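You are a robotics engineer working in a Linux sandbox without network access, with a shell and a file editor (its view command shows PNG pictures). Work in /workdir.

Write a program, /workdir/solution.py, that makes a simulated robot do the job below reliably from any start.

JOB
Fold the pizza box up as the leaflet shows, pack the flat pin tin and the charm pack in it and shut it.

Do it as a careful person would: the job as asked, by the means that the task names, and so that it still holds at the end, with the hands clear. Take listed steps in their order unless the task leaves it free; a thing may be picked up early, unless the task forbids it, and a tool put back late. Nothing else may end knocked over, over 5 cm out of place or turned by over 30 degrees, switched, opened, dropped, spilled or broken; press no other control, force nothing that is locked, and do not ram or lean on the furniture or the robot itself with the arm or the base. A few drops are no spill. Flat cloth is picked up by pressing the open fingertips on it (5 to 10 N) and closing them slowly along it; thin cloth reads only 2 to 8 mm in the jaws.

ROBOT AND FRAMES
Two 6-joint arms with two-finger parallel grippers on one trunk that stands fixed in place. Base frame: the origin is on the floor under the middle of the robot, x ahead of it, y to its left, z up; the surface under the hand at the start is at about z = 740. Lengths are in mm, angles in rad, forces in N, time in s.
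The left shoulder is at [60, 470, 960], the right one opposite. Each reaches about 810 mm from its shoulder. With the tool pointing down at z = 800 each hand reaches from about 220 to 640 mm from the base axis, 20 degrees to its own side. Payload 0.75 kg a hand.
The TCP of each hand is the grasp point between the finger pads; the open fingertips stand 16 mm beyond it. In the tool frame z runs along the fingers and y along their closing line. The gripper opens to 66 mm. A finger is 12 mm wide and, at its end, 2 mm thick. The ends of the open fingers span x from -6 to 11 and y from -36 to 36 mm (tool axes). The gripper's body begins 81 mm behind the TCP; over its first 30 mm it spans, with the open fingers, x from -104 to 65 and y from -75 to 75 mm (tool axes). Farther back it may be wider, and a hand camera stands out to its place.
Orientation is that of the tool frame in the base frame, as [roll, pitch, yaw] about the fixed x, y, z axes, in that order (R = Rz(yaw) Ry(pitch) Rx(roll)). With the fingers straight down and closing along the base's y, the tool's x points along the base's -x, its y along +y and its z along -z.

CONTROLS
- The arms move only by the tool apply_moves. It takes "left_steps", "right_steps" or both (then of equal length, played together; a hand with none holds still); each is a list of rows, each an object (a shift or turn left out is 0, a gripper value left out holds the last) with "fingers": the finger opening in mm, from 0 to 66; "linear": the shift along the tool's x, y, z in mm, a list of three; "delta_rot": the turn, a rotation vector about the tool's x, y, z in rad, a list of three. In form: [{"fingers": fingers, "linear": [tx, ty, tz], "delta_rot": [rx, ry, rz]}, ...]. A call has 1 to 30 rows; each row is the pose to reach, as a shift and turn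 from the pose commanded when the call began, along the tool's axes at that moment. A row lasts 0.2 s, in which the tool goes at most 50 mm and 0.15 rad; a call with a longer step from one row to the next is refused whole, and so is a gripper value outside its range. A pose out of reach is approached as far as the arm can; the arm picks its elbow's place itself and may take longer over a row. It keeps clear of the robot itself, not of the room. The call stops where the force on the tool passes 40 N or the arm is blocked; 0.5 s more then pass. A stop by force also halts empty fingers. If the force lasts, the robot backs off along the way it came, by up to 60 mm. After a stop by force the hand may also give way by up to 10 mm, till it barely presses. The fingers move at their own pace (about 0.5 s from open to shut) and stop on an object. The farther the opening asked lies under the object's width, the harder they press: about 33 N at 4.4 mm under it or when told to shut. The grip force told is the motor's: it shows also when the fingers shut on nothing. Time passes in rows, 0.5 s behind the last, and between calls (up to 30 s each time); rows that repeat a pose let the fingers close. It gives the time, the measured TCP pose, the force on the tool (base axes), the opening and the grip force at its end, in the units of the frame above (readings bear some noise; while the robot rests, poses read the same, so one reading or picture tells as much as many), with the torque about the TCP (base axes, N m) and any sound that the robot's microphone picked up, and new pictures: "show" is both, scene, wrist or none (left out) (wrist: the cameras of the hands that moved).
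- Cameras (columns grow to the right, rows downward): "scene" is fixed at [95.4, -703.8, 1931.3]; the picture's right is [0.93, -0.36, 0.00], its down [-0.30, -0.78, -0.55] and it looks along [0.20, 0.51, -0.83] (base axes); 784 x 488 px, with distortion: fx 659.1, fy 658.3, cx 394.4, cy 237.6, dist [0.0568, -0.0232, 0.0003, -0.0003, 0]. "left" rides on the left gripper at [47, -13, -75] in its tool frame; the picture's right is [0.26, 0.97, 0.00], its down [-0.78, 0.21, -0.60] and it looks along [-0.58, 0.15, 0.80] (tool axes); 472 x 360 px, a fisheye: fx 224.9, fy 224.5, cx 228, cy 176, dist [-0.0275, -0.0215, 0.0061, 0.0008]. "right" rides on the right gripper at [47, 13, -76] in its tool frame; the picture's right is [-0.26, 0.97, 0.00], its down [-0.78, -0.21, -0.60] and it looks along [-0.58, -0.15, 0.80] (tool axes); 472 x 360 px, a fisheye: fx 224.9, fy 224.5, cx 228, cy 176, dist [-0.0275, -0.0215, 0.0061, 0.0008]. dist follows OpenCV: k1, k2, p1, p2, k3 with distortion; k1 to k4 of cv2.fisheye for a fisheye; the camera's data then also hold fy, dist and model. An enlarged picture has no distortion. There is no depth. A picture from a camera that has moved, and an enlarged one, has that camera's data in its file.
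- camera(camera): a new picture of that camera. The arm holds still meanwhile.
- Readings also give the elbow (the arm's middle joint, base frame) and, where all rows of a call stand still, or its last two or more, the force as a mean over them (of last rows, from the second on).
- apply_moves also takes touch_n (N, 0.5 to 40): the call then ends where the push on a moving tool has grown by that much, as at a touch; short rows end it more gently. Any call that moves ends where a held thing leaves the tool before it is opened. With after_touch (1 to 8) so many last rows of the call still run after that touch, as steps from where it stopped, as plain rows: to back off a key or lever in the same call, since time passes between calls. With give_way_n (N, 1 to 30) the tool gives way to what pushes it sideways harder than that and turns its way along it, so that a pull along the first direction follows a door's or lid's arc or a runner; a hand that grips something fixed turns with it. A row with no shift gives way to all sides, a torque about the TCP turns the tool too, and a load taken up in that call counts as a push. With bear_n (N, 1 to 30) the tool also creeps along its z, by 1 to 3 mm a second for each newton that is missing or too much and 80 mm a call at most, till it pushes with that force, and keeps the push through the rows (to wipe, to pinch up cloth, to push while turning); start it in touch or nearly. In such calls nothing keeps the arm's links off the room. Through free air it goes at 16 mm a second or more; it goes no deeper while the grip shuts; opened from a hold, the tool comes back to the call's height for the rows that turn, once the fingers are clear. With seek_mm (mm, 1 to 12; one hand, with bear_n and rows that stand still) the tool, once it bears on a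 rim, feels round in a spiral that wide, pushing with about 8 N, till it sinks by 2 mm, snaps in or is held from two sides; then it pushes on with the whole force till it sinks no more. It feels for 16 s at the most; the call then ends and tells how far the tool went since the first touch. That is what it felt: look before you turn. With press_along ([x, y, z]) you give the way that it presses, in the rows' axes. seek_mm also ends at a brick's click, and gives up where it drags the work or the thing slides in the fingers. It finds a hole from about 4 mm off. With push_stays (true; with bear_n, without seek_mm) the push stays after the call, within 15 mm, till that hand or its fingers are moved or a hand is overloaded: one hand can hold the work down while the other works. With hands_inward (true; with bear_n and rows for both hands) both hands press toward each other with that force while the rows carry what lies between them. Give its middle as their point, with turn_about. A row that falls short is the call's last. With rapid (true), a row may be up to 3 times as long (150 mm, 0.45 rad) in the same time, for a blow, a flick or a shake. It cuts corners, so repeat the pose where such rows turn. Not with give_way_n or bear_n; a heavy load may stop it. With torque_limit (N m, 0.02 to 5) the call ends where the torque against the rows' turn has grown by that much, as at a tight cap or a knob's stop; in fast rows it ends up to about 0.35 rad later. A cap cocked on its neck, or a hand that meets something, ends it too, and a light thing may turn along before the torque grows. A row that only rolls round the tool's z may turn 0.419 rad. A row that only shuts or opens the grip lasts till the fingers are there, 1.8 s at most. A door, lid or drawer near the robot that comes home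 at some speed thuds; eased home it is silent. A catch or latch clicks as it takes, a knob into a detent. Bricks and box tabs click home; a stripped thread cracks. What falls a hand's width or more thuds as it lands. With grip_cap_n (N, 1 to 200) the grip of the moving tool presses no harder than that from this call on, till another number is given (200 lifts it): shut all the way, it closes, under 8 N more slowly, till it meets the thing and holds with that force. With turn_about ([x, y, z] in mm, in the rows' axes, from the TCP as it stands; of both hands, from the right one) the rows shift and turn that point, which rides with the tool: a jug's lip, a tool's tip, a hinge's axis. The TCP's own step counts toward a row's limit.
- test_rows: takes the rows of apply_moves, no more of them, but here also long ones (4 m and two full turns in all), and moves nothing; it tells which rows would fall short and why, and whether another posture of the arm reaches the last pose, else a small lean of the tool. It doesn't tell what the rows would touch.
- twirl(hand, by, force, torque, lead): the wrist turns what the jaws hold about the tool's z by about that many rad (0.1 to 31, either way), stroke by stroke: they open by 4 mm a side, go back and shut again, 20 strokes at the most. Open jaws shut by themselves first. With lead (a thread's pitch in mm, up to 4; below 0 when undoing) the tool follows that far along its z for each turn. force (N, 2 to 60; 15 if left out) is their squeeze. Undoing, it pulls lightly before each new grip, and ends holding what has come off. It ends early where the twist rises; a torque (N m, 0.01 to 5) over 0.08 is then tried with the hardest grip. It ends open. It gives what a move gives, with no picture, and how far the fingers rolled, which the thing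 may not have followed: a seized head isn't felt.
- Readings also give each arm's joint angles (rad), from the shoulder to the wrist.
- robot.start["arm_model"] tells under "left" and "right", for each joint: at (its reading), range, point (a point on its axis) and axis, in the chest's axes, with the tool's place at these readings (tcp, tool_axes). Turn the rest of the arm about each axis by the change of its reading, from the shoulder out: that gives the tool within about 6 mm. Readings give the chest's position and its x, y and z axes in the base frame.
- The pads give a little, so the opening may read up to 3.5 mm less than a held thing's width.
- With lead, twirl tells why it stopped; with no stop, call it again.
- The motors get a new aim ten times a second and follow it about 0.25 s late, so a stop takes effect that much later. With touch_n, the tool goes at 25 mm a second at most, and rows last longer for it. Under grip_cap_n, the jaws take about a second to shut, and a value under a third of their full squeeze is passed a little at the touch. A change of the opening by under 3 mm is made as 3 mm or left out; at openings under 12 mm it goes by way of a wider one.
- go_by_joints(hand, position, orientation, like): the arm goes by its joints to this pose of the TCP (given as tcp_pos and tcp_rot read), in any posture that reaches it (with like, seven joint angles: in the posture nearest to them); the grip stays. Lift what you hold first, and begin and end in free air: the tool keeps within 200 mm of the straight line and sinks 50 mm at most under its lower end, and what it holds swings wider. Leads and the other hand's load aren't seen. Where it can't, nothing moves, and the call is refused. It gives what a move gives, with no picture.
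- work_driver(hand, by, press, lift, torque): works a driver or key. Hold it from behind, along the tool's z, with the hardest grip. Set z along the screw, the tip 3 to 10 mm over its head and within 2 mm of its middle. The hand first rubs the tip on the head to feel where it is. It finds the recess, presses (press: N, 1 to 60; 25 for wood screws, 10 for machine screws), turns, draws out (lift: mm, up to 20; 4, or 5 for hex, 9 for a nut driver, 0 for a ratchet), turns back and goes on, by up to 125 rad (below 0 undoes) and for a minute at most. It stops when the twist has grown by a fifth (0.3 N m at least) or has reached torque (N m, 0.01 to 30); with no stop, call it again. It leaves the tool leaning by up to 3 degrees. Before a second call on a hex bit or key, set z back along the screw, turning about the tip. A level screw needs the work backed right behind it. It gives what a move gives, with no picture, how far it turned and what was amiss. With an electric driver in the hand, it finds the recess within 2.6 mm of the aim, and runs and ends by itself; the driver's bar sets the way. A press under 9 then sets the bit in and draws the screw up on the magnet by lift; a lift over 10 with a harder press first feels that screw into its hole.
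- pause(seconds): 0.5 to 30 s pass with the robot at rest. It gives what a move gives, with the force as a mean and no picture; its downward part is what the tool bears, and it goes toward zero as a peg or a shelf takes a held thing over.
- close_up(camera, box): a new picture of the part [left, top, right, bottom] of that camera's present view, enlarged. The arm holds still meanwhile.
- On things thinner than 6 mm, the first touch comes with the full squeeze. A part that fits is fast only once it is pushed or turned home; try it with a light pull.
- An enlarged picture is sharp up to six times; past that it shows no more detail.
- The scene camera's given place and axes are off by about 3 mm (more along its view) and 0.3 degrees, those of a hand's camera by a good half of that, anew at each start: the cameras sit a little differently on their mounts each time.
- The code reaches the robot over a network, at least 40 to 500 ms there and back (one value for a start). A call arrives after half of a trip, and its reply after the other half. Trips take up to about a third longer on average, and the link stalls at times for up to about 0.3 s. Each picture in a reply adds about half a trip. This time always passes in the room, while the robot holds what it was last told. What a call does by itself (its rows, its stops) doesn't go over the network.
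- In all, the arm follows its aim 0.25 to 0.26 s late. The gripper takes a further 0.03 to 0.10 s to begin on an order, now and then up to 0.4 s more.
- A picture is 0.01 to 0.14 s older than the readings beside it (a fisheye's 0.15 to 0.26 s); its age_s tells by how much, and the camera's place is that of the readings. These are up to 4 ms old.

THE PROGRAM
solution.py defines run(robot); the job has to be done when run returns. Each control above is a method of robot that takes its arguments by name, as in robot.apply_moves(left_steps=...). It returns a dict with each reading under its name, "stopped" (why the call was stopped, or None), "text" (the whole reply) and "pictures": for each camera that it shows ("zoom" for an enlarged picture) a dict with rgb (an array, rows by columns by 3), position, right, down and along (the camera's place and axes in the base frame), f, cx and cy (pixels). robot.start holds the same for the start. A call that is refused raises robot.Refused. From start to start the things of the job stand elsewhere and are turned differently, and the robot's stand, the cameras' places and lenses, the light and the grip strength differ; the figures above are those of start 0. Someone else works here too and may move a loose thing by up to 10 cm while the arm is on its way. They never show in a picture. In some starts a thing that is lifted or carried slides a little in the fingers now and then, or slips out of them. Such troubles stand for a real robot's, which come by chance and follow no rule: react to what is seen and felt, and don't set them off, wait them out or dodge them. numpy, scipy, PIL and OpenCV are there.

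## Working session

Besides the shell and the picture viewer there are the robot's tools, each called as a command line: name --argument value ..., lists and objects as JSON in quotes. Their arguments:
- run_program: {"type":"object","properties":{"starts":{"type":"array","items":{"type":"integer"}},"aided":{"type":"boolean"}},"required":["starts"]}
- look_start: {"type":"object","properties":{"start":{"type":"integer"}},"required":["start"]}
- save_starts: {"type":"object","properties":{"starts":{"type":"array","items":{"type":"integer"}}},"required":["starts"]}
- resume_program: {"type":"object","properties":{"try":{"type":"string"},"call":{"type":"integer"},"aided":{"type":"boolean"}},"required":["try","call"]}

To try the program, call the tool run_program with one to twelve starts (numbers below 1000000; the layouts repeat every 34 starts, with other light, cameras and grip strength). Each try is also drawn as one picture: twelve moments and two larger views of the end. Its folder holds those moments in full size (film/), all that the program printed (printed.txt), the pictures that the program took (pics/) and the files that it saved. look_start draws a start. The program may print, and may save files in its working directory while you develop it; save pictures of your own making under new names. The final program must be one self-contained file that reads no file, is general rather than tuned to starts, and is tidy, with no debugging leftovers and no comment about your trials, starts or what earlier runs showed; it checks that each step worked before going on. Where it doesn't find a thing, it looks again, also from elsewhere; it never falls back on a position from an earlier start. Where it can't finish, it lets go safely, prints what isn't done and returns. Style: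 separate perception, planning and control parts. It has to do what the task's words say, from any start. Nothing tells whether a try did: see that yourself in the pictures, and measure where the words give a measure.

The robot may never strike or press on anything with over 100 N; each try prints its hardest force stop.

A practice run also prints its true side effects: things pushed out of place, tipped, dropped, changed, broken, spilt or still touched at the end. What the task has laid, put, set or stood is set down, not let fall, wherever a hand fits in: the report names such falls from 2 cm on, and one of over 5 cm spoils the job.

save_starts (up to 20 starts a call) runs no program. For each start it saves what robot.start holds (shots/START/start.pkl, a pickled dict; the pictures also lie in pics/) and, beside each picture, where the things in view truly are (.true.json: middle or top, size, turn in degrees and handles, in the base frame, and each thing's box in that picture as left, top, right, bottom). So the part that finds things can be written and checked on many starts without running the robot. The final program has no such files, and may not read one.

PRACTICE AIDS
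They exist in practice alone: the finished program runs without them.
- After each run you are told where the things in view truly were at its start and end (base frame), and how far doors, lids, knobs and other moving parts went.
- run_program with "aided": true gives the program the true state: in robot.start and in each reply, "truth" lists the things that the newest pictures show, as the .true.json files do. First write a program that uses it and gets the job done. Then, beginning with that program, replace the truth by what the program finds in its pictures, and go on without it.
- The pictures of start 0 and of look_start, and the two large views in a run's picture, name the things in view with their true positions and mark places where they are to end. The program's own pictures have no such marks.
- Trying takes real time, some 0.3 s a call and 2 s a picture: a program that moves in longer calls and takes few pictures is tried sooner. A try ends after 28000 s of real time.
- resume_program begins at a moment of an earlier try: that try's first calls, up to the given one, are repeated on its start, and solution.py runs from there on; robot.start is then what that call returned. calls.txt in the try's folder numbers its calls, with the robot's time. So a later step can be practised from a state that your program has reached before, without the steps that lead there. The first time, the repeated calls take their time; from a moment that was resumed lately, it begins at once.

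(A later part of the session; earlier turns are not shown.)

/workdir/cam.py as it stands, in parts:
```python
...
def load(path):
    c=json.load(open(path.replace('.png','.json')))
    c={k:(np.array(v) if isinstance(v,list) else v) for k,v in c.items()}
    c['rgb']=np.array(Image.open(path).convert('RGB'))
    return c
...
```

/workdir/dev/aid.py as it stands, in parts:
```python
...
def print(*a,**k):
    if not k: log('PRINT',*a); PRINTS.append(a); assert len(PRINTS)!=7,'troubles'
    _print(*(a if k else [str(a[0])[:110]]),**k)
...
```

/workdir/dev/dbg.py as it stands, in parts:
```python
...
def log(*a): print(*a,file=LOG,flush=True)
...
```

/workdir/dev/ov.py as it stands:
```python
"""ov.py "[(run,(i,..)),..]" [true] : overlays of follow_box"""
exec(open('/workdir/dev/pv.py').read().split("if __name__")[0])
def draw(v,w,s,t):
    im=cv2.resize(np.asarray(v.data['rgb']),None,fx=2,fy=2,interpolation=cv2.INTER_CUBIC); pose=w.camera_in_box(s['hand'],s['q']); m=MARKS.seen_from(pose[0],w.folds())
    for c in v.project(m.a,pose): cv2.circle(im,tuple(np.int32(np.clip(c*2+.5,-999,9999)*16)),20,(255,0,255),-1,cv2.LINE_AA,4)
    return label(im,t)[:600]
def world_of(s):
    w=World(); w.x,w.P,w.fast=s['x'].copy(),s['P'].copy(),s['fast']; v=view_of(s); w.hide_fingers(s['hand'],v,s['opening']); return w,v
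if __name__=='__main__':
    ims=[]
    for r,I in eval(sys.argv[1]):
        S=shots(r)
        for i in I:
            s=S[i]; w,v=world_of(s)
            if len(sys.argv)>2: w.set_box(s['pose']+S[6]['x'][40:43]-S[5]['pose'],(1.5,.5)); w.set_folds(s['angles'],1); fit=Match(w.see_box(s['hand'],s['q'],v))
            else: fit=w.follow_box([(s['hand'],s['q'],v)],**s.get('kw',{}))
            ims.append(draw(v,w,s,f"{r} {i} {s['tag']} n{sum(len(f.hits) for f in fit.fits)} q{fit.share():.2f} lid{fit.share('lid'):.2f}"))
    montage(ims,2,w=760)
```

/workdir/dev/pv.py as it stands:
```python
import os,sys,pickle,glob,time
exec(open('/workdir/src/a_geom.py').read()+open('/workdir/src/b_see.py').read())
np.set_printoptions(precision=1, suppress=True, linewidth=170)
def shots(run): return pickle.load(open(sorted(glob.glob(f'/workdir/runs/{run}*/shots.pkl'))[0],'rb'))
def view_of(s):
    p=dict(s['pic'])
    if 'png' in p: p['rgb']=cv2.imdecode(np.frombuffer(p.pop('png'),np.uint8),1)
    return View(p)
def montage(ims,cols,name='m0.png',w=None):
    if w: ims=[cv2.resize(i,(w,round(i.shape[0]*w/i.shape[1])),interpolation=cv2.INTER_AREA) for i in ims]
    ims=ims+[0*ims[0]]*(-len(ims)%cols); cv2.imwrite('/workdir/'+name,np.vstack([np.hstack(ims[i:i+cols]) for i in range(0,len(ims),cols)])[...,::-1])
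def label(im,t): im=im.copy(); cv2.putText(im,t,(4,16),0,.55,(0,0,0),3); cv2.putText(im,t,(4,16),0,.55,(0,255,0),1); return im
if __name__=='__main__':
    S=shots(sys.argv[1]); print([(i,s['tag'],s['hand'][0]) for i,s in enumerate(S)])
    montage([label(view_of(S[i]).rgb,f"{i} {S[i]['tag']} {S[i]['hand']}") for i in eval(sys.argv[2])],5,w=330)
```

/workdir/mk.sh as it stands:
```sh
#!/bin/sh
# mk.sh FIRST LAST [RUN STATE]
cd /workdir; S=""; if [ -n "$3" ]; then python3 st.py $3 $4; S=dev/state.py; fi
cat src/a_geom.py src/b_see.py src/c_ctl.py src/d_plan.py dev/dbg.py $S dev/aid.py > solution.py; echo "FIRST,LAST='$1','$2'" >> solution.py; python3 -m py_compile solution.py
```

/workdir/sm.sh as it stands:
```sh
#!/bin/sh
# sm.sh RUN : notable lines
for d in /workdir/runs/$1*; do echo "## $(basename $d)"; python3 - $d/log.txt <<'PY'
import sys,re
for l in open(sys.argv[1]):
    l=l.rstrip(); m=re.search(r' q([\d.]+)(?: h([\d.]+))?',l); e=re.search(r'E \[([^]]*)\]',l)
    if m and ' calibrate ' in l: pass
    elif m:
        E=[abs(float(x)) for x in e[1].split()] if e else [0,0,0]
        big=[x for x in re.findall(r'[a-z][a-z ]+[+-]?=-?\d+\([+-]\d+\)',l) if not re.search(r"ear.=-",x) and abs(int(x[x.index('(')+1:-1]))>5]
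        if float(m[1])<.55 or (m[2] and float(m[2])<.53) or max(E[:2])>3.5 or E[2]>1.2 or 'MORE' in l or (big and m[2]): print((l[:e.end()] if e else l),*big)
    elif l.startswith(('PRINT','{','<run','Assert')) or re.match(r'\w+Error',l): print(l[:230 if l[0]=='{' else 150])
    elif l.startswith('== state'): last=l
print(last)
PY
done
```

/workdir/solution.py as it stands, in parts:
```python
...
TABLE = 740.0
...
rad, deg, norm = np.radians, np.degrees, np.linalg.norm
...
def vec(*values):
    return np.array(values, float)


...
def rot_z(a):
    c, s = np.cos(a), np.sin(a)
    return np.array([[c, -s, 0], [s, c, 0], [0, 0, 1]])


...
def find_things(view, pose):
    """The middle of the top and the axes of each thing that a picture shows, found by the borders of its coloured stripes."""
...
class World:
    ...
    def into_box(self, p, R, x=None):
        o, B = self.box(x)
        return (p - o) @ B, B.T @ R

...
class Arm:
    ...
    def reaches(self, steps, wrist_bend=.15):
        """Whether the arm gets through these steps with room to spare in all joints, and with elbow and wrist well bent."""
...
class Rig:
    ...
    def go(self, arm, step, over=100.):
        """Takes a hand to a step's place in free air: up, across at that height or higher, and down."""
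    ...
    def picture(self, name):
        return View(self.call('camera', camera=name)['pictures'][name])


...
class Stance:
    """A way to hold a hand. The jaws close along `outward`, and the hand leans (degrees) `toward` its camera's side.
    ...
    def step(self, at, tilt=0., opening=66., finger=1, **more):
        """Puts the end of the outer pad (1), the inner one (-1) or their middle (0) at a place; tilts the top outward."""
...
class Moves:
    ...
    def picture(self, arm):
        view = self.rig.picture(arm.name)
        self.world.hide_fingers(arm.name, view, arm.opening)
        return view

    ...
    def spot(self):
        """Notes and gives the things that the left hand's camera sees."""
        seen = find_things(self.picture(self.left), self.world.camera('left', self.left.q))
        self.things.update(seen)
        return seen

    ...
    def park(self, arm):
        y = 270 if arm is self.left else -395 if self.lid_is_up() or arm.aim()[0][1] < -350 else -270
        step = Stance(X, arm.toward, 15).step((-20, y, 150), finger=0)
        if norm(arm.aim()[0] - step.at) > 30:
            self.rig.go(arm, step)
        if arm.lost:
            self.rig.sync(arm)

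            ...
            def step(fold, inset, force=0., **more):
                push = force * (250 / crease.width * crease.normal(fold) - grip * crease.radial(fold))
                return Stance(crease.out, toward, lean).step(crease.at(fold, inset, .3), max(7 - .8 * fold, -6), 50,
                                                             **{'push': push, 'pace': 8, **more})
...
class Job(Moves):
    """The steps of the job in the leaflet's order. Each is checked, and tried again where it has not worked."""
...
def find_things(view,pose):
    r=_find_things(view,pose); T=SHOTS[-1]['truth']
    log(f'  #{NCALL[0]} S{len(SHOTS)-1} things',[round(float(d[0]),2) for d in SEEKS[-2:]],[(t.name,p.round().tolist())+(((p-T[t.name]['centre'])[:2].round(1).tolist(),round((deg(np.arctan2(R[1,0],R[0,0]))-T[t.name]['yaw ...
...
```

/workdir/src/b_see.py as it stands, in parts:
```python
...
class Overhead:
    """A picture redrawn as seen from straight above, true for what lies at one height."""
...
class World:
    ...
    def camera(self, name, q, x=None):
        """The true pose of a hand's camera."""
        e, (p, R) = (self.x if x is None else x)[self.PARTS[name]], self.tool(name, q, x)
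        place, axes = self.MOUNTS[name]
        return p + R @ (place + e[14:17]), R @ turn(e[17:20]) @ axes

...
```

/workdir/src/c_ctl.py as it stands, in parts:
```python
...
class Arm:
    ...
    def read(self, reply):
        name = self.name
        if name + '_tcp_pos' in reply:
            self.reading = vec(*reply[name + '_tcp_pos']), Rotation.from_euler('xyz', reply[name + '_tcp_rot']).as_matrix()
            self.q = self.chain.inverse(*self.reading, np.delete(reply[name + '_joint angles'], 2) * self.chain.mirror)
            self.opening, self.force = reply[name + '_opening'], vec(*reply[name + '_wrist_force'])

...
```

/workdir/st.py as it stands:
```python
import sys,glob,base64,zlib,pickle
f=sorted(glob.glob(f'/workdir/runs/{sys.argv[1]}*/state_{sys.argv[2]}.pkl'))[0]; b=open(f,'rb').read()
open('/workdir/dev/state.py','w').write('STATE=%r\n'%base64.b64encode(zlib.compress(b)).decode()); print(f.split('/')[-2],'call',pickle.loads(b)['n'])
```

```bash
cd /workdir && ./sm.sh 136 | cut -c1-150; grep things runs/136_start52/log.txt | cut -c1-150
```

```text
## 136_start39
  #87 S18 take_wall r n185 q0.51 T [ 397. -115.] -2.1 E [0.8 0.3 0.1]
  #118 S24 turn_ear r n327 q0.73 h0.50 T [ 406. -106.] 2.2 E [-0.  -0.3  0. ]
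  #121 S25 turn_ear rr n670 q0.75 h0.54 MORE T [ 406. -106.] 2.1 E [-0.  -0.7  0.1]
  #197 S41 latch l n414 q0.75 h0.94 T [ 406. -102.] 3.5 E [-0.  -0.  -0.4] front ear-=90(-7)
  #204 S43 press_wall l n321 q0.75 h1.00 T [ 406. -102.] 3.6 E [-0.2  0.7  0. ] front ear-=90(-6)
  #221 S47 lift_edge r n145 q0.49 T [406. -49.] 0.4 E [-1.3  1.3  0.1]
{'side-': 90, 'side+': 90, 'front ear-': 90, 'front ear+': 90, 'back ear-': 89, 'back ear+': 85, 'front wall': 89, 'wall top': 90, 'inner wall': 90, '
== state finish at call 350 clock 701.2
## 136_start40
  #153 S33 take_wall r n268 q0.53 T [ 410. -105.] 0.5 E [0.1 1.5 0. ]
  #193 S41 press_wall l n323 q0.70 h0.87 T [ 411. -104.] 1.8 E [-1.3  2.5  0.6] inner wall=84(+6)
  #210 S45 lift_edge r n156 q0.70 T [405. -49.] 0.1 E [-1.2  4.9  0.7]
  #219 S46 lift r n450 q0.56 h0.35 T [405. -49.] 0.1 E [0.1 3.9 0.5]
  #222 S47 lift rr n895 q0.59 h0.47 MORE T [405. -49.] 0.1 E [-0.5  3.   0.4]
  #225 S48 lift rrr n1370 q0.55 h0.40 MORE T [405. -49.] 0.1 E [0.4 3.4 0.2]
  #233 S49 twist r n419 q0.64 h0.50 T [405. -49.] 0.1 E [-0.4  2.8  0.2]
  #236 S50 twist rr n853 q0.66 h0.80 MORE T [405. -49.] 0.1 E [-0.8  1.8  0.1]
{'side-': 90, 'side+': 91, 'front ear-': 90, 'front ear+': 90, 'back ear-': 92, 'back ear+': 88, 'front wall': 89, 'wall top': 90, 'inner wall': 90, '
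== state finish at call 348 clock 832.7
## 136_start41
  #183 S38 latch l n413 q0.71 h0.93 T [ 410. -107.] 1.1 E [-0.1  0.3 -0. ] front ear-=90(-7)
  #273 S55 raise_lid l n324 q0.62 h0.31 T [403. -43.] 0.0 E [0.2 1.  0.1] back wall=19(+7) lid=14(+6)
  #276 S56 raise_lid ll n788 q0.78 h0.90 MORE T [403. -43.] 0.0 E [-0.3  0.6 -0.1]
{'side-': 90, 'side+': 91, 'front ear-': 90, 'front ear+': 90, 'back ear-': 87, 'back ear+': 87, 'front wall': 89, 'wall top': 90, 'inner wall': 90, '
== state finish at call 340 clock 699.9
## 136_start42
  #158 S33 lift l n280 q0.73 h0.35 T [ 402. -117.] 0.5 E [-0.2  0.8  0.1]
  #161 S34 lift ll n655 q0.74 h0.56 MORE T [ 402. -117.] 0.4 E [-0.3  0.4  0.1]
  #221 S46 lift r n463 q0.61 h0.35 T [405. -44.] 0.7 E [ 1.3  1.7 -0.3] lid=21(-25)
  #224 S47 lift rr n893 q0.70 h0.62 MORE T [405. -43.] 0.6 E [ 0.5 -0.2 -0. ]
{'side-': 90, 'side+': 91, 'front ear-': 90, 'front ear+': 90, 'back ear-': 88, 'back ear+': 87, 'front wall': 89, 'wall top': 90, 'inner wall': 90, '
== state finish at call 345 clock 794.6
## 136_start43
  #157 S33 lift l n265 q0.73 h0.44 T [ 400. -107.] -0.5 E [0.  0.3 0.1]
  #160 S34 lift ll n637 q0.75 h0.64 MORE T [ 400. -107.] -0.5 E [0.1 0.3 0. ]
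  #187 S39 latch l n411 q0.72 h0.92 T [ 397. -106.] 1.4 E [ 0.8 -0.1 -0.2] front ear-=90(-6)
  #211 S45 lift_edge r n140 q0.59 T [403. -49.] 0.5 E [-1.1  3.9  0.6]
{'side-': 90, 'side+': 91, 'front ear-': 90, 'front ear+': 90, 'back ear-': 90, 'back ear+': 89, 'front wall': 89, 'wall top': 90, 'inner wall': 90, '
== state finish at call 340 clock 754.7
## 136_start44
  #162 S34 lift l n269 q0.75 h0.48 T [ 398. -107.] -1.6 E [ 0.   0.2 -0.6]
  #165 S35 lift ll n661 q0.80 h0.74 MORE T [ 398. -107.] -1.6 E [ 0.1 -0.9 -0.5]
  #192 S40 latch l n410 q0.75 h0.91 T [ 394. -107.] -0.7 E [ 2.   0.4 -0.8] front ear-=90(-6)
  #216 S46 lift_edge r n152 q0.60 T [404. -49.] 0.3 E [ 0.4  3.7 -0.2]
  #233 S48 twist r n414 q0.68 h0.40 T [404. -49.] 0.1 E [ 0.7  0.6 -0.5]
  #236 S49 twist rr n842 q0.71 h0.83 MORE T [404. -49.] 0.1 E [ 0.4  0.  -0.5]
{'side-': 90, 'side+': 90, 'front ear-': 90, 'front ear+': 90, 'back ear-': 88, 'back ear+': 88, 'front wall': 89, 'wall top': 90, 'inner wall': 90, '
== state finish at call 348 clock 705.4
## 136_start52
<run_path>.Unfinished: find the charm pack
== state calibrate at call 23 clock 33.0
## 136_start60
  #77 S17 sweep r n247 q0.71 h0.80 T [403. -99.] -5.3 E [ 1.1  3.6 -0. ]
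  #202 S43 latch l n409 q0.69 h0.73 T [ 407. -104.] 3.2 E [ 1.6 -0.3 -0.4] front ear-=90(-6)
  #209 S45 press_wall l n319 q0.76 h0.99 T [ 407. -104.] 3.3 E [-1.4  0.6 -0. ] front ear-=90(-6)
  #226 S49 lift_edge r n154 q0.65 T [406. -45.] -0.2 E [-2.1  3.9  0.5]
  #355 S71 finish l n269 q0.64 T [403. -40.] -0.2 E [-2.4  9.7 -0.3]
{'side-': 90, 'side+': 90, 'front ear-': 90, 'front ear+': 90, 'back ear-': 88, 'back ear+': 89, 'front wall': 89, 'wall top': 90, 'inner wall': 90, '
== state finish at call 355 clock 761.8
  #26 S6 things [0.84, 0.25] [('flat pin tin', [398.0, 246.0, 762.0], [5.0, 1.5], -1)]
  #29 S7 things [0.98, 0.36] [('flat pin tin', [398.0, 246.0, 762.0], [5.0, 1.5], -1)]
  #32 S8 things [0.7, 0.43] [('flat pin tin', [396.0, 247.0, 762.0], [3.5, 3.0], 3)]
  #35 S9 things [0.36, 0.2] []
  #38 S10 things [0.92, 0.51] [('flat pin tin', [400.0, 246.0, 762.0], [6.5, 1.5], -1)]
  #41 S11 things [0.43, 0.38] []
  #44 S12 things [0.28, 0.35] []
    raise Unfinished(f'find the {things[0].name}')
```

```bash
cd /workdir && python3 - <<'EOF'
exec(open('/workdir/dev/pv.py').read().split("if __name__")[0])
S=shots('136_start52'); I=[i for i,s in enumerate(S) if s['tag']=='spot']; print(I)
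montage([label(view_of(S[i]).rgb,f"{i}") for i in I[:6]],3,w=472)
EOF
```

```text
[6, 7, 8, 9, 10, 11, 12]
```

View /workdir/m0.png

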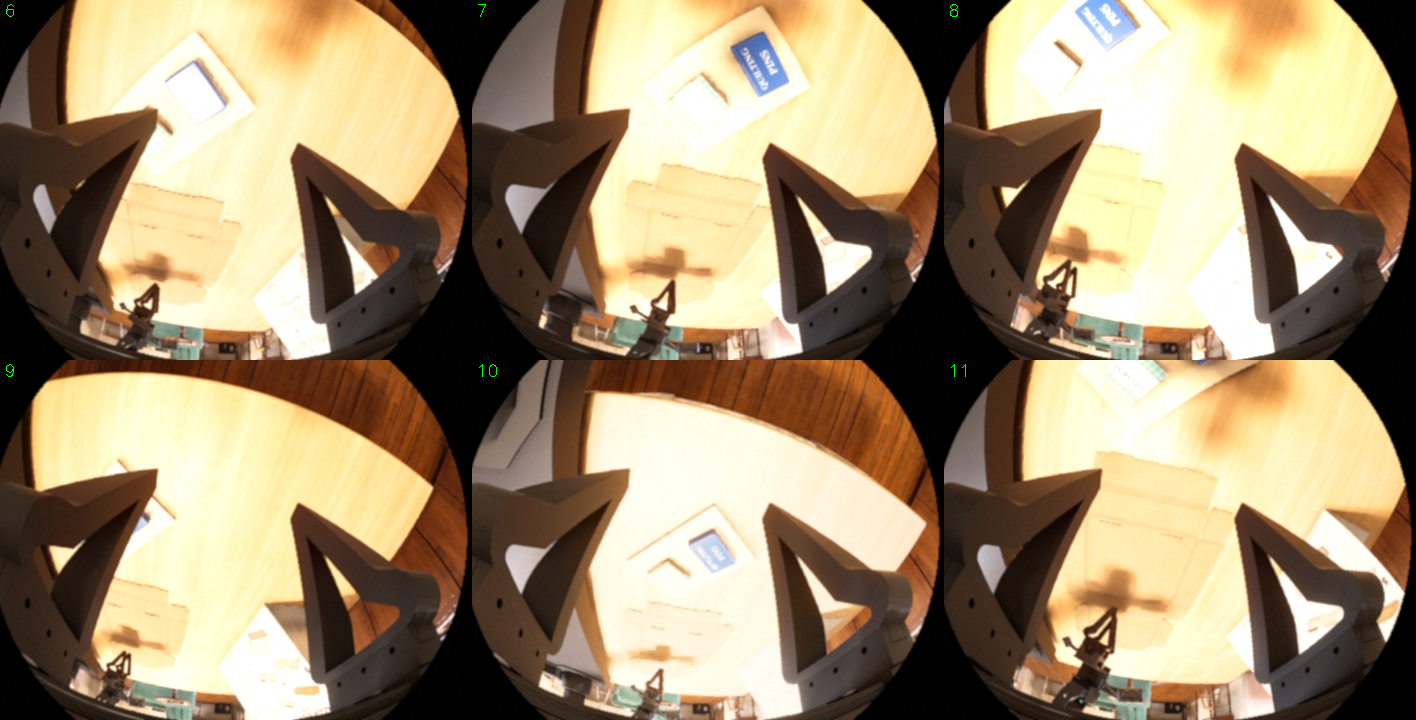

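save_starts --starts '[52,1000,1001,1002,1003,1004,1005,1006,1007,1008,1009,1010,1011,1012,1013,1014,1015,1016,1017,1018]'

```text
shots/52: start.pkl, pics/000_scene.true.json, pics/000_right.true.json, pics/000_left.true.json
shots/1000: start.pkl, pics/000_scene.true.json, pics/000_right.true.json, pics/000_left.true.json
shots/1001: start.pkl, pics/000_scene.true.json, pics/000_right.true.json, pics/000_left.true.json
shots/1002: start.pkl, pics/000_scene.true.json, pics/000_right.true.json, pics/000_left.true.json
shots/1003: start.pkl, pics/000_scene.true.json, pics/000_right.true.json, pics/000_left.true.json
shots/1004: start.pkl, pics/000_scene.true.json, pics/000_right.true.json, pics/000_left.true.json
shots/1005: start.pkl, pics/000_scene.true.json, pics/000_right.true.json, pics/000_left.true.json
shots/1006: start.pkl, pics/000_scene.true.json, pics/000_right.true.json, pics/000_left.true.json
shots/1007: start.pkl, pics/000_scene.true.json, pics/000_right.true.json, pics/000_left.true.json
shots/1008: start.pkl, pics/000_scene.true.json, pics/000_right.true.json, pics/000_left.true.json
shots/1009: start.pkl, pics/000_scene.true.json, pics/000_right.true.json, pics/000_left.true.json
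shots/1010: start.pkl, pics/000_scene.true.json, pics/000_right.true.json, pics/000_left.true.json
shots/1011: start.pkl, pics/000_scene.true.json, pics/000_right.true.json, pics/000_left.true.json
shots/1012: start.pkl, pics/000_scene.true.json, pics/000_right.true.json, pics/000_left.true.json
shots/1013: start.pkl, pics/000_scene.true.json, pics/000_right.true.json, pics/000_left.true.json
shots/1014: start.pkl, pics/000_scene.true.json, pics/000_right.true.json, pics/000_left.true.json
shots/1015: start.pkl, pics/000_scene.true.json, pics/000_right.true.json, pics/000_left.true.json
shots/1016: start.pkl, pics/000_scene.true.json, pics/000_right.true.json, pics/000_left.true.json
shots/1017: start.pkl, pics/000_scene.true.json, pics/000_right.true.json, pics/000_left.true.json
shots/1018: start.pkl, pics/000_scene.true.json, pics/000_right.true.json, pics/000_left.true.json
```

save_starts --starts '[1019,1020,1021,1022,1023,1024,1025,1026,1027,1028,1029,1030,1031,1032,1033,1034,1035,1036,1037,1038]'

```text
shots/1019: start.pkl, pics/000_scene.true.json, pics/000_right.true.json, pics/000_left.true.json
shots/1020: start.pkl, pics/000_scene.true.json, pics/000_right.true.json, pics/000_left.true.json
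shots/1021: start.pkl, pics/000_scene.true.json, pics/000_right.true.json, pics/000_left.true.json
shots/1022: start.pkl, pics/000_scene.true.json, pics/000_right.true.json, pics/000_left.true.json
shots/1023: start.pkl, pics/000_scene.true.json, pics/000_right.true.json, pics/000_left.true.json
shots/1024: start.pkl, pics/000_scene.true.json, pics/000_right.true.json, pics/000_left.true.json
shots/1025: start.pkl, pics/000_scene.true.json, pics/000_right.true.json, pics/000_left.true.json
shots/1026: start.pkl, pics/000_scene.true.json, pics/000_right.true.json, pics/000_left.true.json
shots/1027: start.pkl, pics/000_scene.true.json, pics/000_right.true.json, pics/000_left.true.json
shots/1028: start.pkl, pics/000_scene.true.json, pics/000_right.true.json, pics/000_left.true.json
shots/1029: start.pkl, pics/000_scene.true.json, pics/000_right.true.json, pics/000_left.true.json
shots/1030: start.pkl, pics/000_scene.true.json, pics/000_right.true.json, pics/000_left.true.json
shots/1031: start.pkl, pics/000_scene.true.json, pics/000_right.true.json, pics/000_left.true.json
shots/1032: start.pkl, pics/000_scene.true.json, pics/000_right.true.json, pics/000_left.true.json
shots/1033: start.pkl, pics/000_scene.true.json, pics/000_right.true.json, pics/000_left.true.json
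shots/1034: start.pkl, pics/000_scene.true.json, pics/000_right.true.json, pics/000_left.true.json
shots/1035: start.pkl, pics/000_scene.true.json, pics/000_right.true.json, pics/000_left.true.json
shots/1036: start.pkl, pics/000_scene.true.json, pics/000_right.true.json, pics/000_left.true.json
shots/1037: start.pkl, pics/000_scene.true.json, pics/000_right.true.json, pics/000_left.true.json
shots/1038: start.pkl, pics/000_scene.true.json, pics/000_right.true.json, pics/000_left.true.json
```

save_starts --starts '[1039,1040,1041,1042,1043,1044,1045,1046,1047,1048,1049,1050,1051,1052,1053,1054,1055,1056,1057,1058]'

```text
shots/1039: start.pkl, pics/000_scene.true.json, pics/000_right.true.json, pics/000_left.true.json
shots/1040: start.pkl, pics/000_scene.true.json, pics/000_right.true.json, pics/000_left.true.json
shots/1041: start.pkl, pics/000_scene.true.json, pics/000_right.true.json, pics/000_left.true.json
shots/1042: start.pkl, pics/000_scene.true.json, pics/000_right.true.json, pics/000_left.true.json
shots/1043: start.pkl, pics/000_scene.true.json, pics/000_right.true.json, pics/000_left.true.json
shots/1044: start.pkl, pics/000_scene.true.json, pics/000_right.true.json, pics/000_left.true.json
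shots/1045: start.pkl, pics/000_scene.true.json, pics/000_right.true.json, pics/000_left.true.json
shots/1046: start.pkl, pics/000_scene.true.json, pics/000_right.true.json, pics/000_left.true.json
shots/1047: start.pkl, pics/000_scene.true.json, pics/000_right.true.json, pics/000_left.true.json
shots/1048: start.pkl, pics/000_scene.true.json, pics/000_right.true.json, pics/000_left.true.json
shots/1049: start.pkl, pics/000_scene.true.json, pics/000_right.true.json, pics/000_left.true.json
shots/1050: start.pkl, pics/000_scene.true.json, pics/000_right.true.json, pics/000_left.true.json
shots/1051: start.pkl, pics/000_scene.true.json, pics/000_right.true.json, pics/000_left.true.json
shots/1052: start.pkl, pics/000_scene.true.json, pics/000_right.true.json, pics/000_left.true.json
shots/1053: start.pkl, pics/000_scene.true.json, pics/000_right.true.json, pics/000_left.true.json
shots/1054: start.pkl, pics/000_scene.true.json, pics/000_right.true.json, pics/000_left.true.json
shots/1055: start.pkl, pics/000_scene.true.json, pics/000_right.true.json, pics/000_left.true.json
shots/1056: start.pkl, pics/000_scene.true.json, pics/000_right.true.json, pics/000_left.true.json
shots/1057: start.pkl, pics/000_scene.true.json, pics/000_right.true.json, pics/000_left.true.json
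shots/1058: start.pkl, pics/000_scene.true.json, pics/000_right.true.json, pics/000_left.true.json
```

```bash
cd /workdir && cat > dev/t15.py <<'EOF'
exec(open('/workdir/dev/pv.py').read().split("if __name__")[0])
import json
rows=[]
for d in glob.glob('shots/*/start.pkl'):
    st=pickle.load(open(d,'rb')); n=int(d.split('/')[1])
    sat={k:float((np.asarray(p['rgb'])[...,1]>245).mean()) for k,p in st['pictures'].items()}
    rows.append((sat['left'],n,sat,st))
rows.sort(key=lambda r:-r[0]); print(len(rows))
for r in rows[:14]: print(r[1],{k:round(v,2) for k,v in r[2].items()})
print(np.round([r[0] for r in rows[14::8]],2).tolist())
ims=[]
for r in rows[:8]:
    ims.append(label(np.asarray(r[3]['pictures']['left']['rgb']),str(r[1])))
r=[r for r in rows if r[1]==52][0]
ims+=[cv2.resize(np.asarray(r[3]['pictures'][k]['rgb']),(472,360)) for k in ('left','right','scene')]
montage(ims,4,w=380)
EOF
python3 dev/t15.py
```

```text
94
14 {'scene': 0.0, 'right': 0.11, 'left': 0.42}
1039 {'scene': 0.0, 'right': 0.2, 'left': 0.41}
26 {'scene': 0.08, 'right': 0.25, 'left': 0.36}
28 {'scene': 0.04, 'right': 0.16, 'left': 0.34}
1041 {'scene': 0.05, 'right': 0.03, 'left': 0.33}
52 {'scene': 0.13, 'right': 0.0, 'left': 0.32}
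9 {'scene': 0.08, 'right': 0.0, 'left': 0.32}
1018 {'scene': 0.08, 'right': 0.14, 'left': 0.31}
1037 {'scene': 0.08, 'right': 0.2, 'left': 0.29}
1043 {'scene': 0.06, 'right': 0.18, 'left': 0.25}
25 {'scene': 0.09, 'right': 0.04, 'left': 0.23}
1042 {'scene': 0.0, 'right': 0.52, 'left': 0.23}
33 {'scene': 0.0, 'right': 0.0, 'left': 0.18}
11 {'scene': 0.01, 'right': 0.07, 'left': 0.17}
[0.17, 0.12, 0.1, 0.06, 0.03, 0.02, 0.01, 0.0, 0.0, 0.0]
```

View /workdir/m0.png

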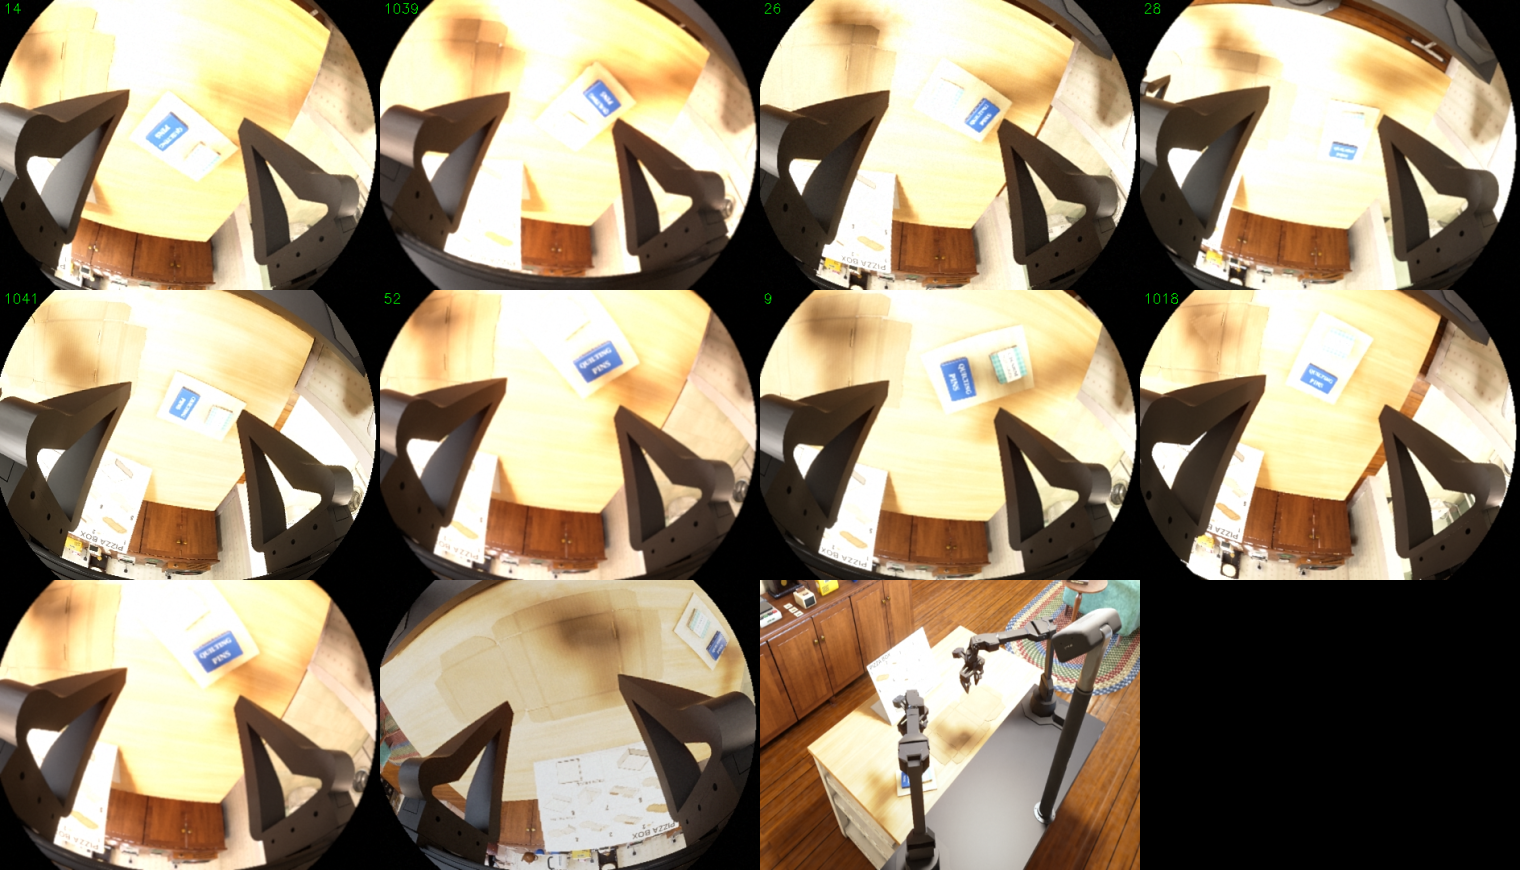

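```bash
cd /workdir && cat > dev/t16.py <<'EOF'
import os; os.environ['OMP_NUM_THREADS']=os.environ['OPENBLAS_NUM_THREADS']='1'
exec(open('/workdir/dev/ov.py').read().split("if __name__==")[0])
S=shots('136_start52'); ims=[]
for i in (0,1,2,3,4,5,7,8,10,11):
    s=S[i]; w,v=world_of(s); w.x=S[6]['x']; t=Overhead(v,w.camera(s['hand'],s['q']),762,(334-60,171-60),(334+60,171+60),.75)
    c=np.log(t.rgb+np.float32(10)); f=np.uint8(np.clip(128+(c[...,1]-c[...,0])*1500,0,255))
    ims.append(label(np.vstack([t.rgb,np.dstack([f]*3)]),f"{i}{s['hand'][0]}"))
montage(ims,10)
EOF
python3 dev/t16.py; for r in runs/*_start14 runs/*_start28 runs/*_start26; do grep -H " things " $r/log.txt 2>/dev/null | cut -c6-60 | tr '\n' ' ' | sed -E 's/[0-9]+_start[0-9]+.log.txt: +//2g'; echo; done | grep .
```

```text
109_start14/log.txt:  #26 S6 things [0.83, 0.96] [('fla #314 S67 things [0.93, 0.96] [('f #322 S69 things [0.98, 0.5] [('fl #325 S70 things [0.49, 0.89] [('c #333 S72 things [0.98, 0.88] [('f #363 S75 things [0.37, 0.22] [] 
095_start28/log.txt:  #26 S6 things [0.97, 0.94] [('fla #339 S73 things [0.79, 0.71] [('f #347 S75 things [0.98, 0.43] [('f #350 S76 things [0.49, 0.94] [('c #358 S78 things [0.98, 0.84] [('f #387 S81 things [0.48, 0.33] [] 
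129_start26/log.txt:  #26 S6 things [0.56, 0.87] [('cha #29 S7 things [0.59, 0.94] [('cha #32 S8 things [0.57, 0.28] [] #35 S9 things [0.94, 0.38] [('fla 
```

View /workdir/m0.png

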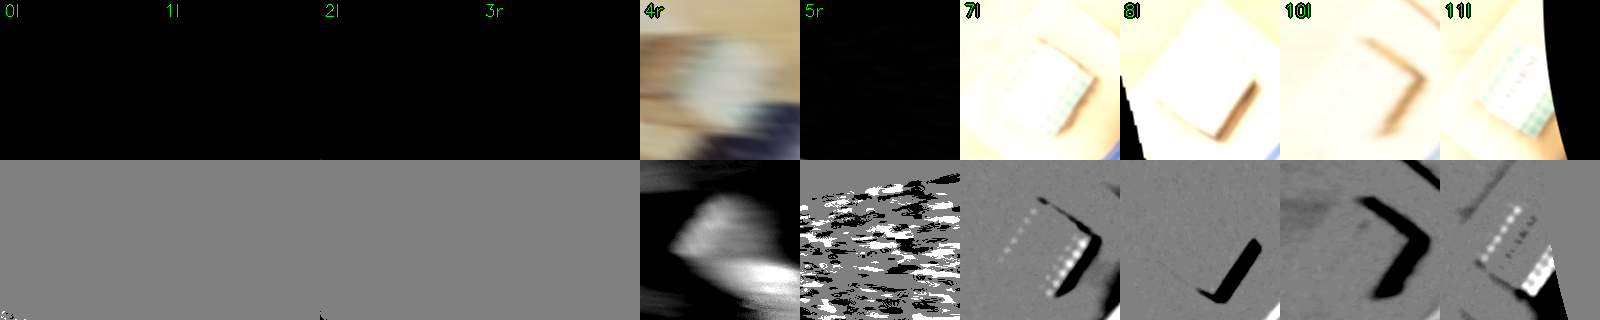

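```bash
cd /workdir && ./mk.sh survey survey 136_start52 calibrate && cat >> solution.py <<'EOF'
def survey(self):
    top=self.world.into_box(vec(334,171,762),np.eye(3))[0]
    for a in (146,236,90,180):
        toward=rot_z(rad(a))@X
        for h,lean,back in ((86,25,0),(50,25,0),(86,0,0),(86,0,-50),(100,25,60),(140,10,0)):
            st=Stance(np.cross(toward,Z),toward,lean,5).step(vec(*top[:2],h)+back*toward,finger=0)
            if not self.left.reaches([st]): log('no',a,h,lean); continue
            self.rig.go(self.left,st,over=40); log('VIEW',a,h,lean,back); self.spot()
    self.park(self.left)
    for x,y in ((380,20),(300,60)):
        self.rig.go(self.right, Stance(X, -Y, 20).step(self.world.into_box(vec(x, y, TABLE + 200), np.eye(3))[0], finger=0))
        log('VIEW right',x,y); find_things(self.picture(self.right), self.world.camera('right', self.right.q))
Job.survey=survey
EOF
```

```text
136_start52 call 23
```

resume_program --try "136_start52" --call 23 --aided true

```text
start 52: the program ran to its end; ended at 145 s after 79 calls; force stops 0; side effects: none; picture: runs/140_start52/film.png
truly, at the start (base frame, mm): pizza box middle [390.0, -140.0, 741.0], turned 180.0 degrees; flat pin tin middle [393.0, 244.0, 756.0], turned 137.0 degrees; pizza box inside top [390.0, -142.0, 743.0], turned 180.0 degrees; charm pack middle [334.0, 171.0, 756.0], turned 146.0 degrees; notions board middle [364.0, 207.0, 744.0], turned 141.0 degrees; pizza box inner wall middle [390.0, 36.0, 741.0], turned to 0.0 degrees (shut 90.0, open 0.0); pizza box wall top middle [390.0, 9.0, 741.0], turned to -0.0 degrees (shut 90.0, open 0.0); pizza box right side middle [274.0, -140.0, 741.0], turned to 0.0 degrees (shut 90.0, open 0.0); pizza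 box front wall middle [390.0, -19.0, 741.0], turned to -0.0 degrees (shut 90.0, open 0.0); pizza box right back ear middle [274.0, -261.0, 741.0], turned to 0.0 degrees (shut 90.0, open 0.0); pizza box back wall middle [390.0, -262.0, 741.0], turned to -0.0 degrees (shut 90.0, open 0.0); pizza box right front ear middle [274.0, -18.0, 741.0], turned to -0.0 degrees (shut 90.0, open 0.0); pizza box left front ear middle [506.0, -18.0, 741.0], turned to -0.0 degrees (shut 90.0, open 0.0); pizza box left side middle [506.0, -140.0, 741.0], turned to 0.0 degrees (shut 90.0, open 0.0); pizza box left back ear middle [506.0, -261.0, 741.0], turned to 0.0 degrees (shut 90.0, open 0.0); pizza box right lid wing middle [284.0, -381.0, 741.0], turned to 0.0 degrees (shut 90.0, open 0.0)
truly, at the end (base frame, mm): pizza box middle [390.0, -140.0, 741.0], turned 180.0 degrees; flat pin tin middle [393.0, 244.0, 756.0], turned 137.0 degrees; pizza box inside top [390.0, -142.0, 743.0], turned 180.0 degrees; charm pack middle [334.0, 171.0, 756.0], turned 146.0 degrees; notions board middle [364.0, 207.0, 744.0], turned 141.0 degrees; pizza box inner wall middle [390.0, 36.0, 741.0], turned to 0.0 degrees (shut 90.0, open 0.0); pizza box wall top middle [390.0, 9.0, 741.0], turned to -0.0 degrees (shut 90.0, open 0.0); pizza box front wall middle [390.0, -19.0, 741.0], turned to -0.0 degrees (shut 90.0, open 0.0); pizza box right front ear middle [274.0, -18.0, 741.0], turned to -0.0 degrees (shut 90.0, open 0.0); pizza box left front ear middle [506.0, -18.0, 741.0], turned to -0.0 degrees (shut 90.0, open 0.0); pizza box right side middle [274.0, -140.0, 741.0], turned to 0.0 degrees (shut 90.0, open 0.0); pizza box left side middle [506.0, -140.0, 741.0], turned to 0.0 degrees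 (shut 90.0, open 0.0); pizza box right back ear middle [274.0, -261.0, 741.0], turned to 0.0 degrees (shut 90.0, open 0.0); pizza box back wall middle [390.0, -262.0, 741.0], turned to -0.0 degrees (shut 90.0, open 0.0); pizza box left back ear middle [506.0, -261.0, 741.0], turned to 0.0 degrees (shut 90.0, open 0.0)
truly, parts that move: pizza box inner wall turns from 90 (shut) to 0 (open) degrees: 0 at the start, 0 to 0 on the way, 0 at the end; pizza box wall top turns from 90 (shut) to 0 (open) degrees: -0 at the start, -0 to -0 on the way, -0 at the end; pizza box right side turns from 90 (shut) to 0 (open) degrees: 0 at the start, 0 to 0 on the way, 0 at the end; pizza box front wall turns from 90 (shut) to 0 (open) degrees: -0 at the start, -0 to -0 on the way, -0 at the end; pizza box right back ear turns from 90 (shut) to 0 (open) degrees: 0 at the start, 0 to 0 on the way, 0 at the end; pizza box back wall turns from 90 (shut) to 0 (open) degrees: -0 at the start, -0 to -0 on the way, -0 at the end; pizza box right front ear turns from 90 (shut) to 0 (open) degrees: -0 at the start, -0 to -0 on the way, -0 at the end; pizza box left front ear turns from 90 (shut) to 0 (open) degrees: -0 at the start, -0 to -0 on the way, -0 at the end
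```

```bash
cd /workdir && grep -E "VIEW|things|^no" runs/137*/log.txt | sed -E "s/\('flat pin tin'[^)]*\),? ?//; s/ +#[0-9]+//" | tr '\n' ' ' | sed 's/VIEW/\n/g' | cut -c1-130; python3 - <<'EOF'
exec(open('/workdir/dev/pv.py').read().split("if __name__")[0])
S=shots('137_start52')
montage([label(view_of(s).rgb,f"{i}") for i,s in enumerate(S)][:12],6,w=260)
EOF
```

```text
grep: runs/137*/log.txt: No such file or directory
Traceback (most recent call last):
  File "<stdin>", line 2, in <module>
  File "<string>", line 4, in shots
IndexError: list index out of range
```

View /workdir/m0.png

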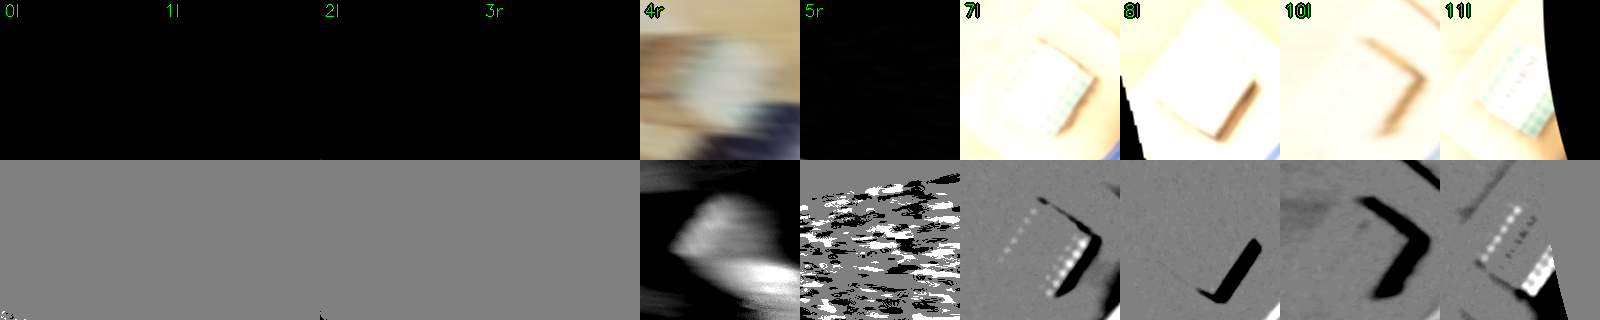

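```bash
cd /workdir && grep -E "VIEW|things|^no" runs/140*/log.txt | sed -E "s/\('flat pin tin'[^)]*\),? ?//; s/ +#[0-9]+//" | tr '\n' ' ' | sed 's/VIEW/\n/g' | cut -c1-130; python3 - <<'EOF'
exec(open('/workdir/dev/pv.py').read().split("if __name__")[0])
S=shots('140_start52')
montage([label(view_of(s).rgb,f"{i}") for i,s in enumerate(S)][:18],6,w=260)
EOF
```

```text
 146 86 25 0  S0 things [0.96, 0.72] [] 
 146 50 25 0  S1 things [0.56, 0.76] [('charm pack', [340.0, 169.0, 762.0], [5.5, -2.0], -2)] 
 146 86 0 0  S2 things [0.54, 0.85] [('charm pack', [338.0, 170.0, 762.0], [4.0, -0.5], -2)] 
 146 86 0 -50  S3 things [0.97, 0.72] [('charm pack', [336.0, 172.0, 762.0], [2.5, 1.0], 2)] 
 146 100 25 60  S4 things [0.7, 0.43] [] 
 146 140 10 0  S5 things [0.98, 0.82] [('charm pack', [338.0, 170.0, 762.0], [4.0, -0.5], -2)] 
 236 86 25 0  S6 things [0.8, 0.95] [('charm pack', [338.0, 170.0, 762.0], [4.0, -0.5], -2)] 
 236 50 25 0  S7 things [0.75, 0.95] [('charm pack', [338.0, 172.0, 762.0], [4.0, 1.0], -2)] 
 236 86 0 0  S8 things [0.93, 0.77] [('charm pack', [338.0, 170.0, 762.0], [4.0, -0.5], -2)] 
 236 86 0 -50  S9 things [0.77, 0.59] [] 
 236 100 25 60  S10 things [0.94, 0.87] [('charm pack', [338.0, 169.0, 762.0], [4.0, -2.0], 2)] 
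 236 140 10 0  S11 things [0.94, 0.7] [('charm pack', [338.0, 170.0, 762.0], [4.0, -0.5], -2)] 
 90 86 25 0  S12 things [0.49, 0.65] [('charm pack', [338.0, 170.0, 762.0], [4.0, -0.5], 2)] 
 90 50 25 0  S13 things [0.56, 0.65] [('charm pack', [338.0, 169.0, 762.0], [4.0, -2.0], -2)] 
 90 86 0 0  S14 things [0.69, 0.83] [('charm pack', [338.0, 169.0, 762.0], [4.0, -2.0], 2)] 
 90 86 0 -50  S15 things [0.37, 0.79] [('charm pack', [340.0, 172.0, 762.0], [5.5, 1.0], -2)] 
 90 100 25 60  S16 things [0.97, 0.55] [] 
 90 140 10 0  S17 things [0.6, 0.69] [('charm pack', [338.0, 170.0, 762.0], [4.0, -0.5], 2)] 
 180 86 25 0  S18 things [0.75, 0.82] [('charm pack', [336.0, 170.0, 762.0], [2.5, -0.5], -2)] 
 180 50 25 0  S19 things [0.47, 0.78] [('charm pack', [338.0, 170.0, 762.0], [4.0, -0.5], -2)] 
 180 86 0 0  S20 things [0.53, 0.74] [('charm pack', [340.0, 170.0, 762.0], [5.5, -0.5], 2)] 
 180 86 0 -50  S21 things [0.77, 0.53] [] 
 180 100 25 60  S22 things [0.63, 0.48] [] 
 180 140 10 0  S23 things [0.86, 0.61] [] 
 right 380 20  S24 things [0.79, 0.94] [('charm pack', [340.0, 174.0, 762.0], [5.5, 2.5], -2)] 
 right 300 60  S25 things [0.8, 0.97] [('charm pack', [341.0, 174.0, 762.0], [7.0, 2.5], -2)] 
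```

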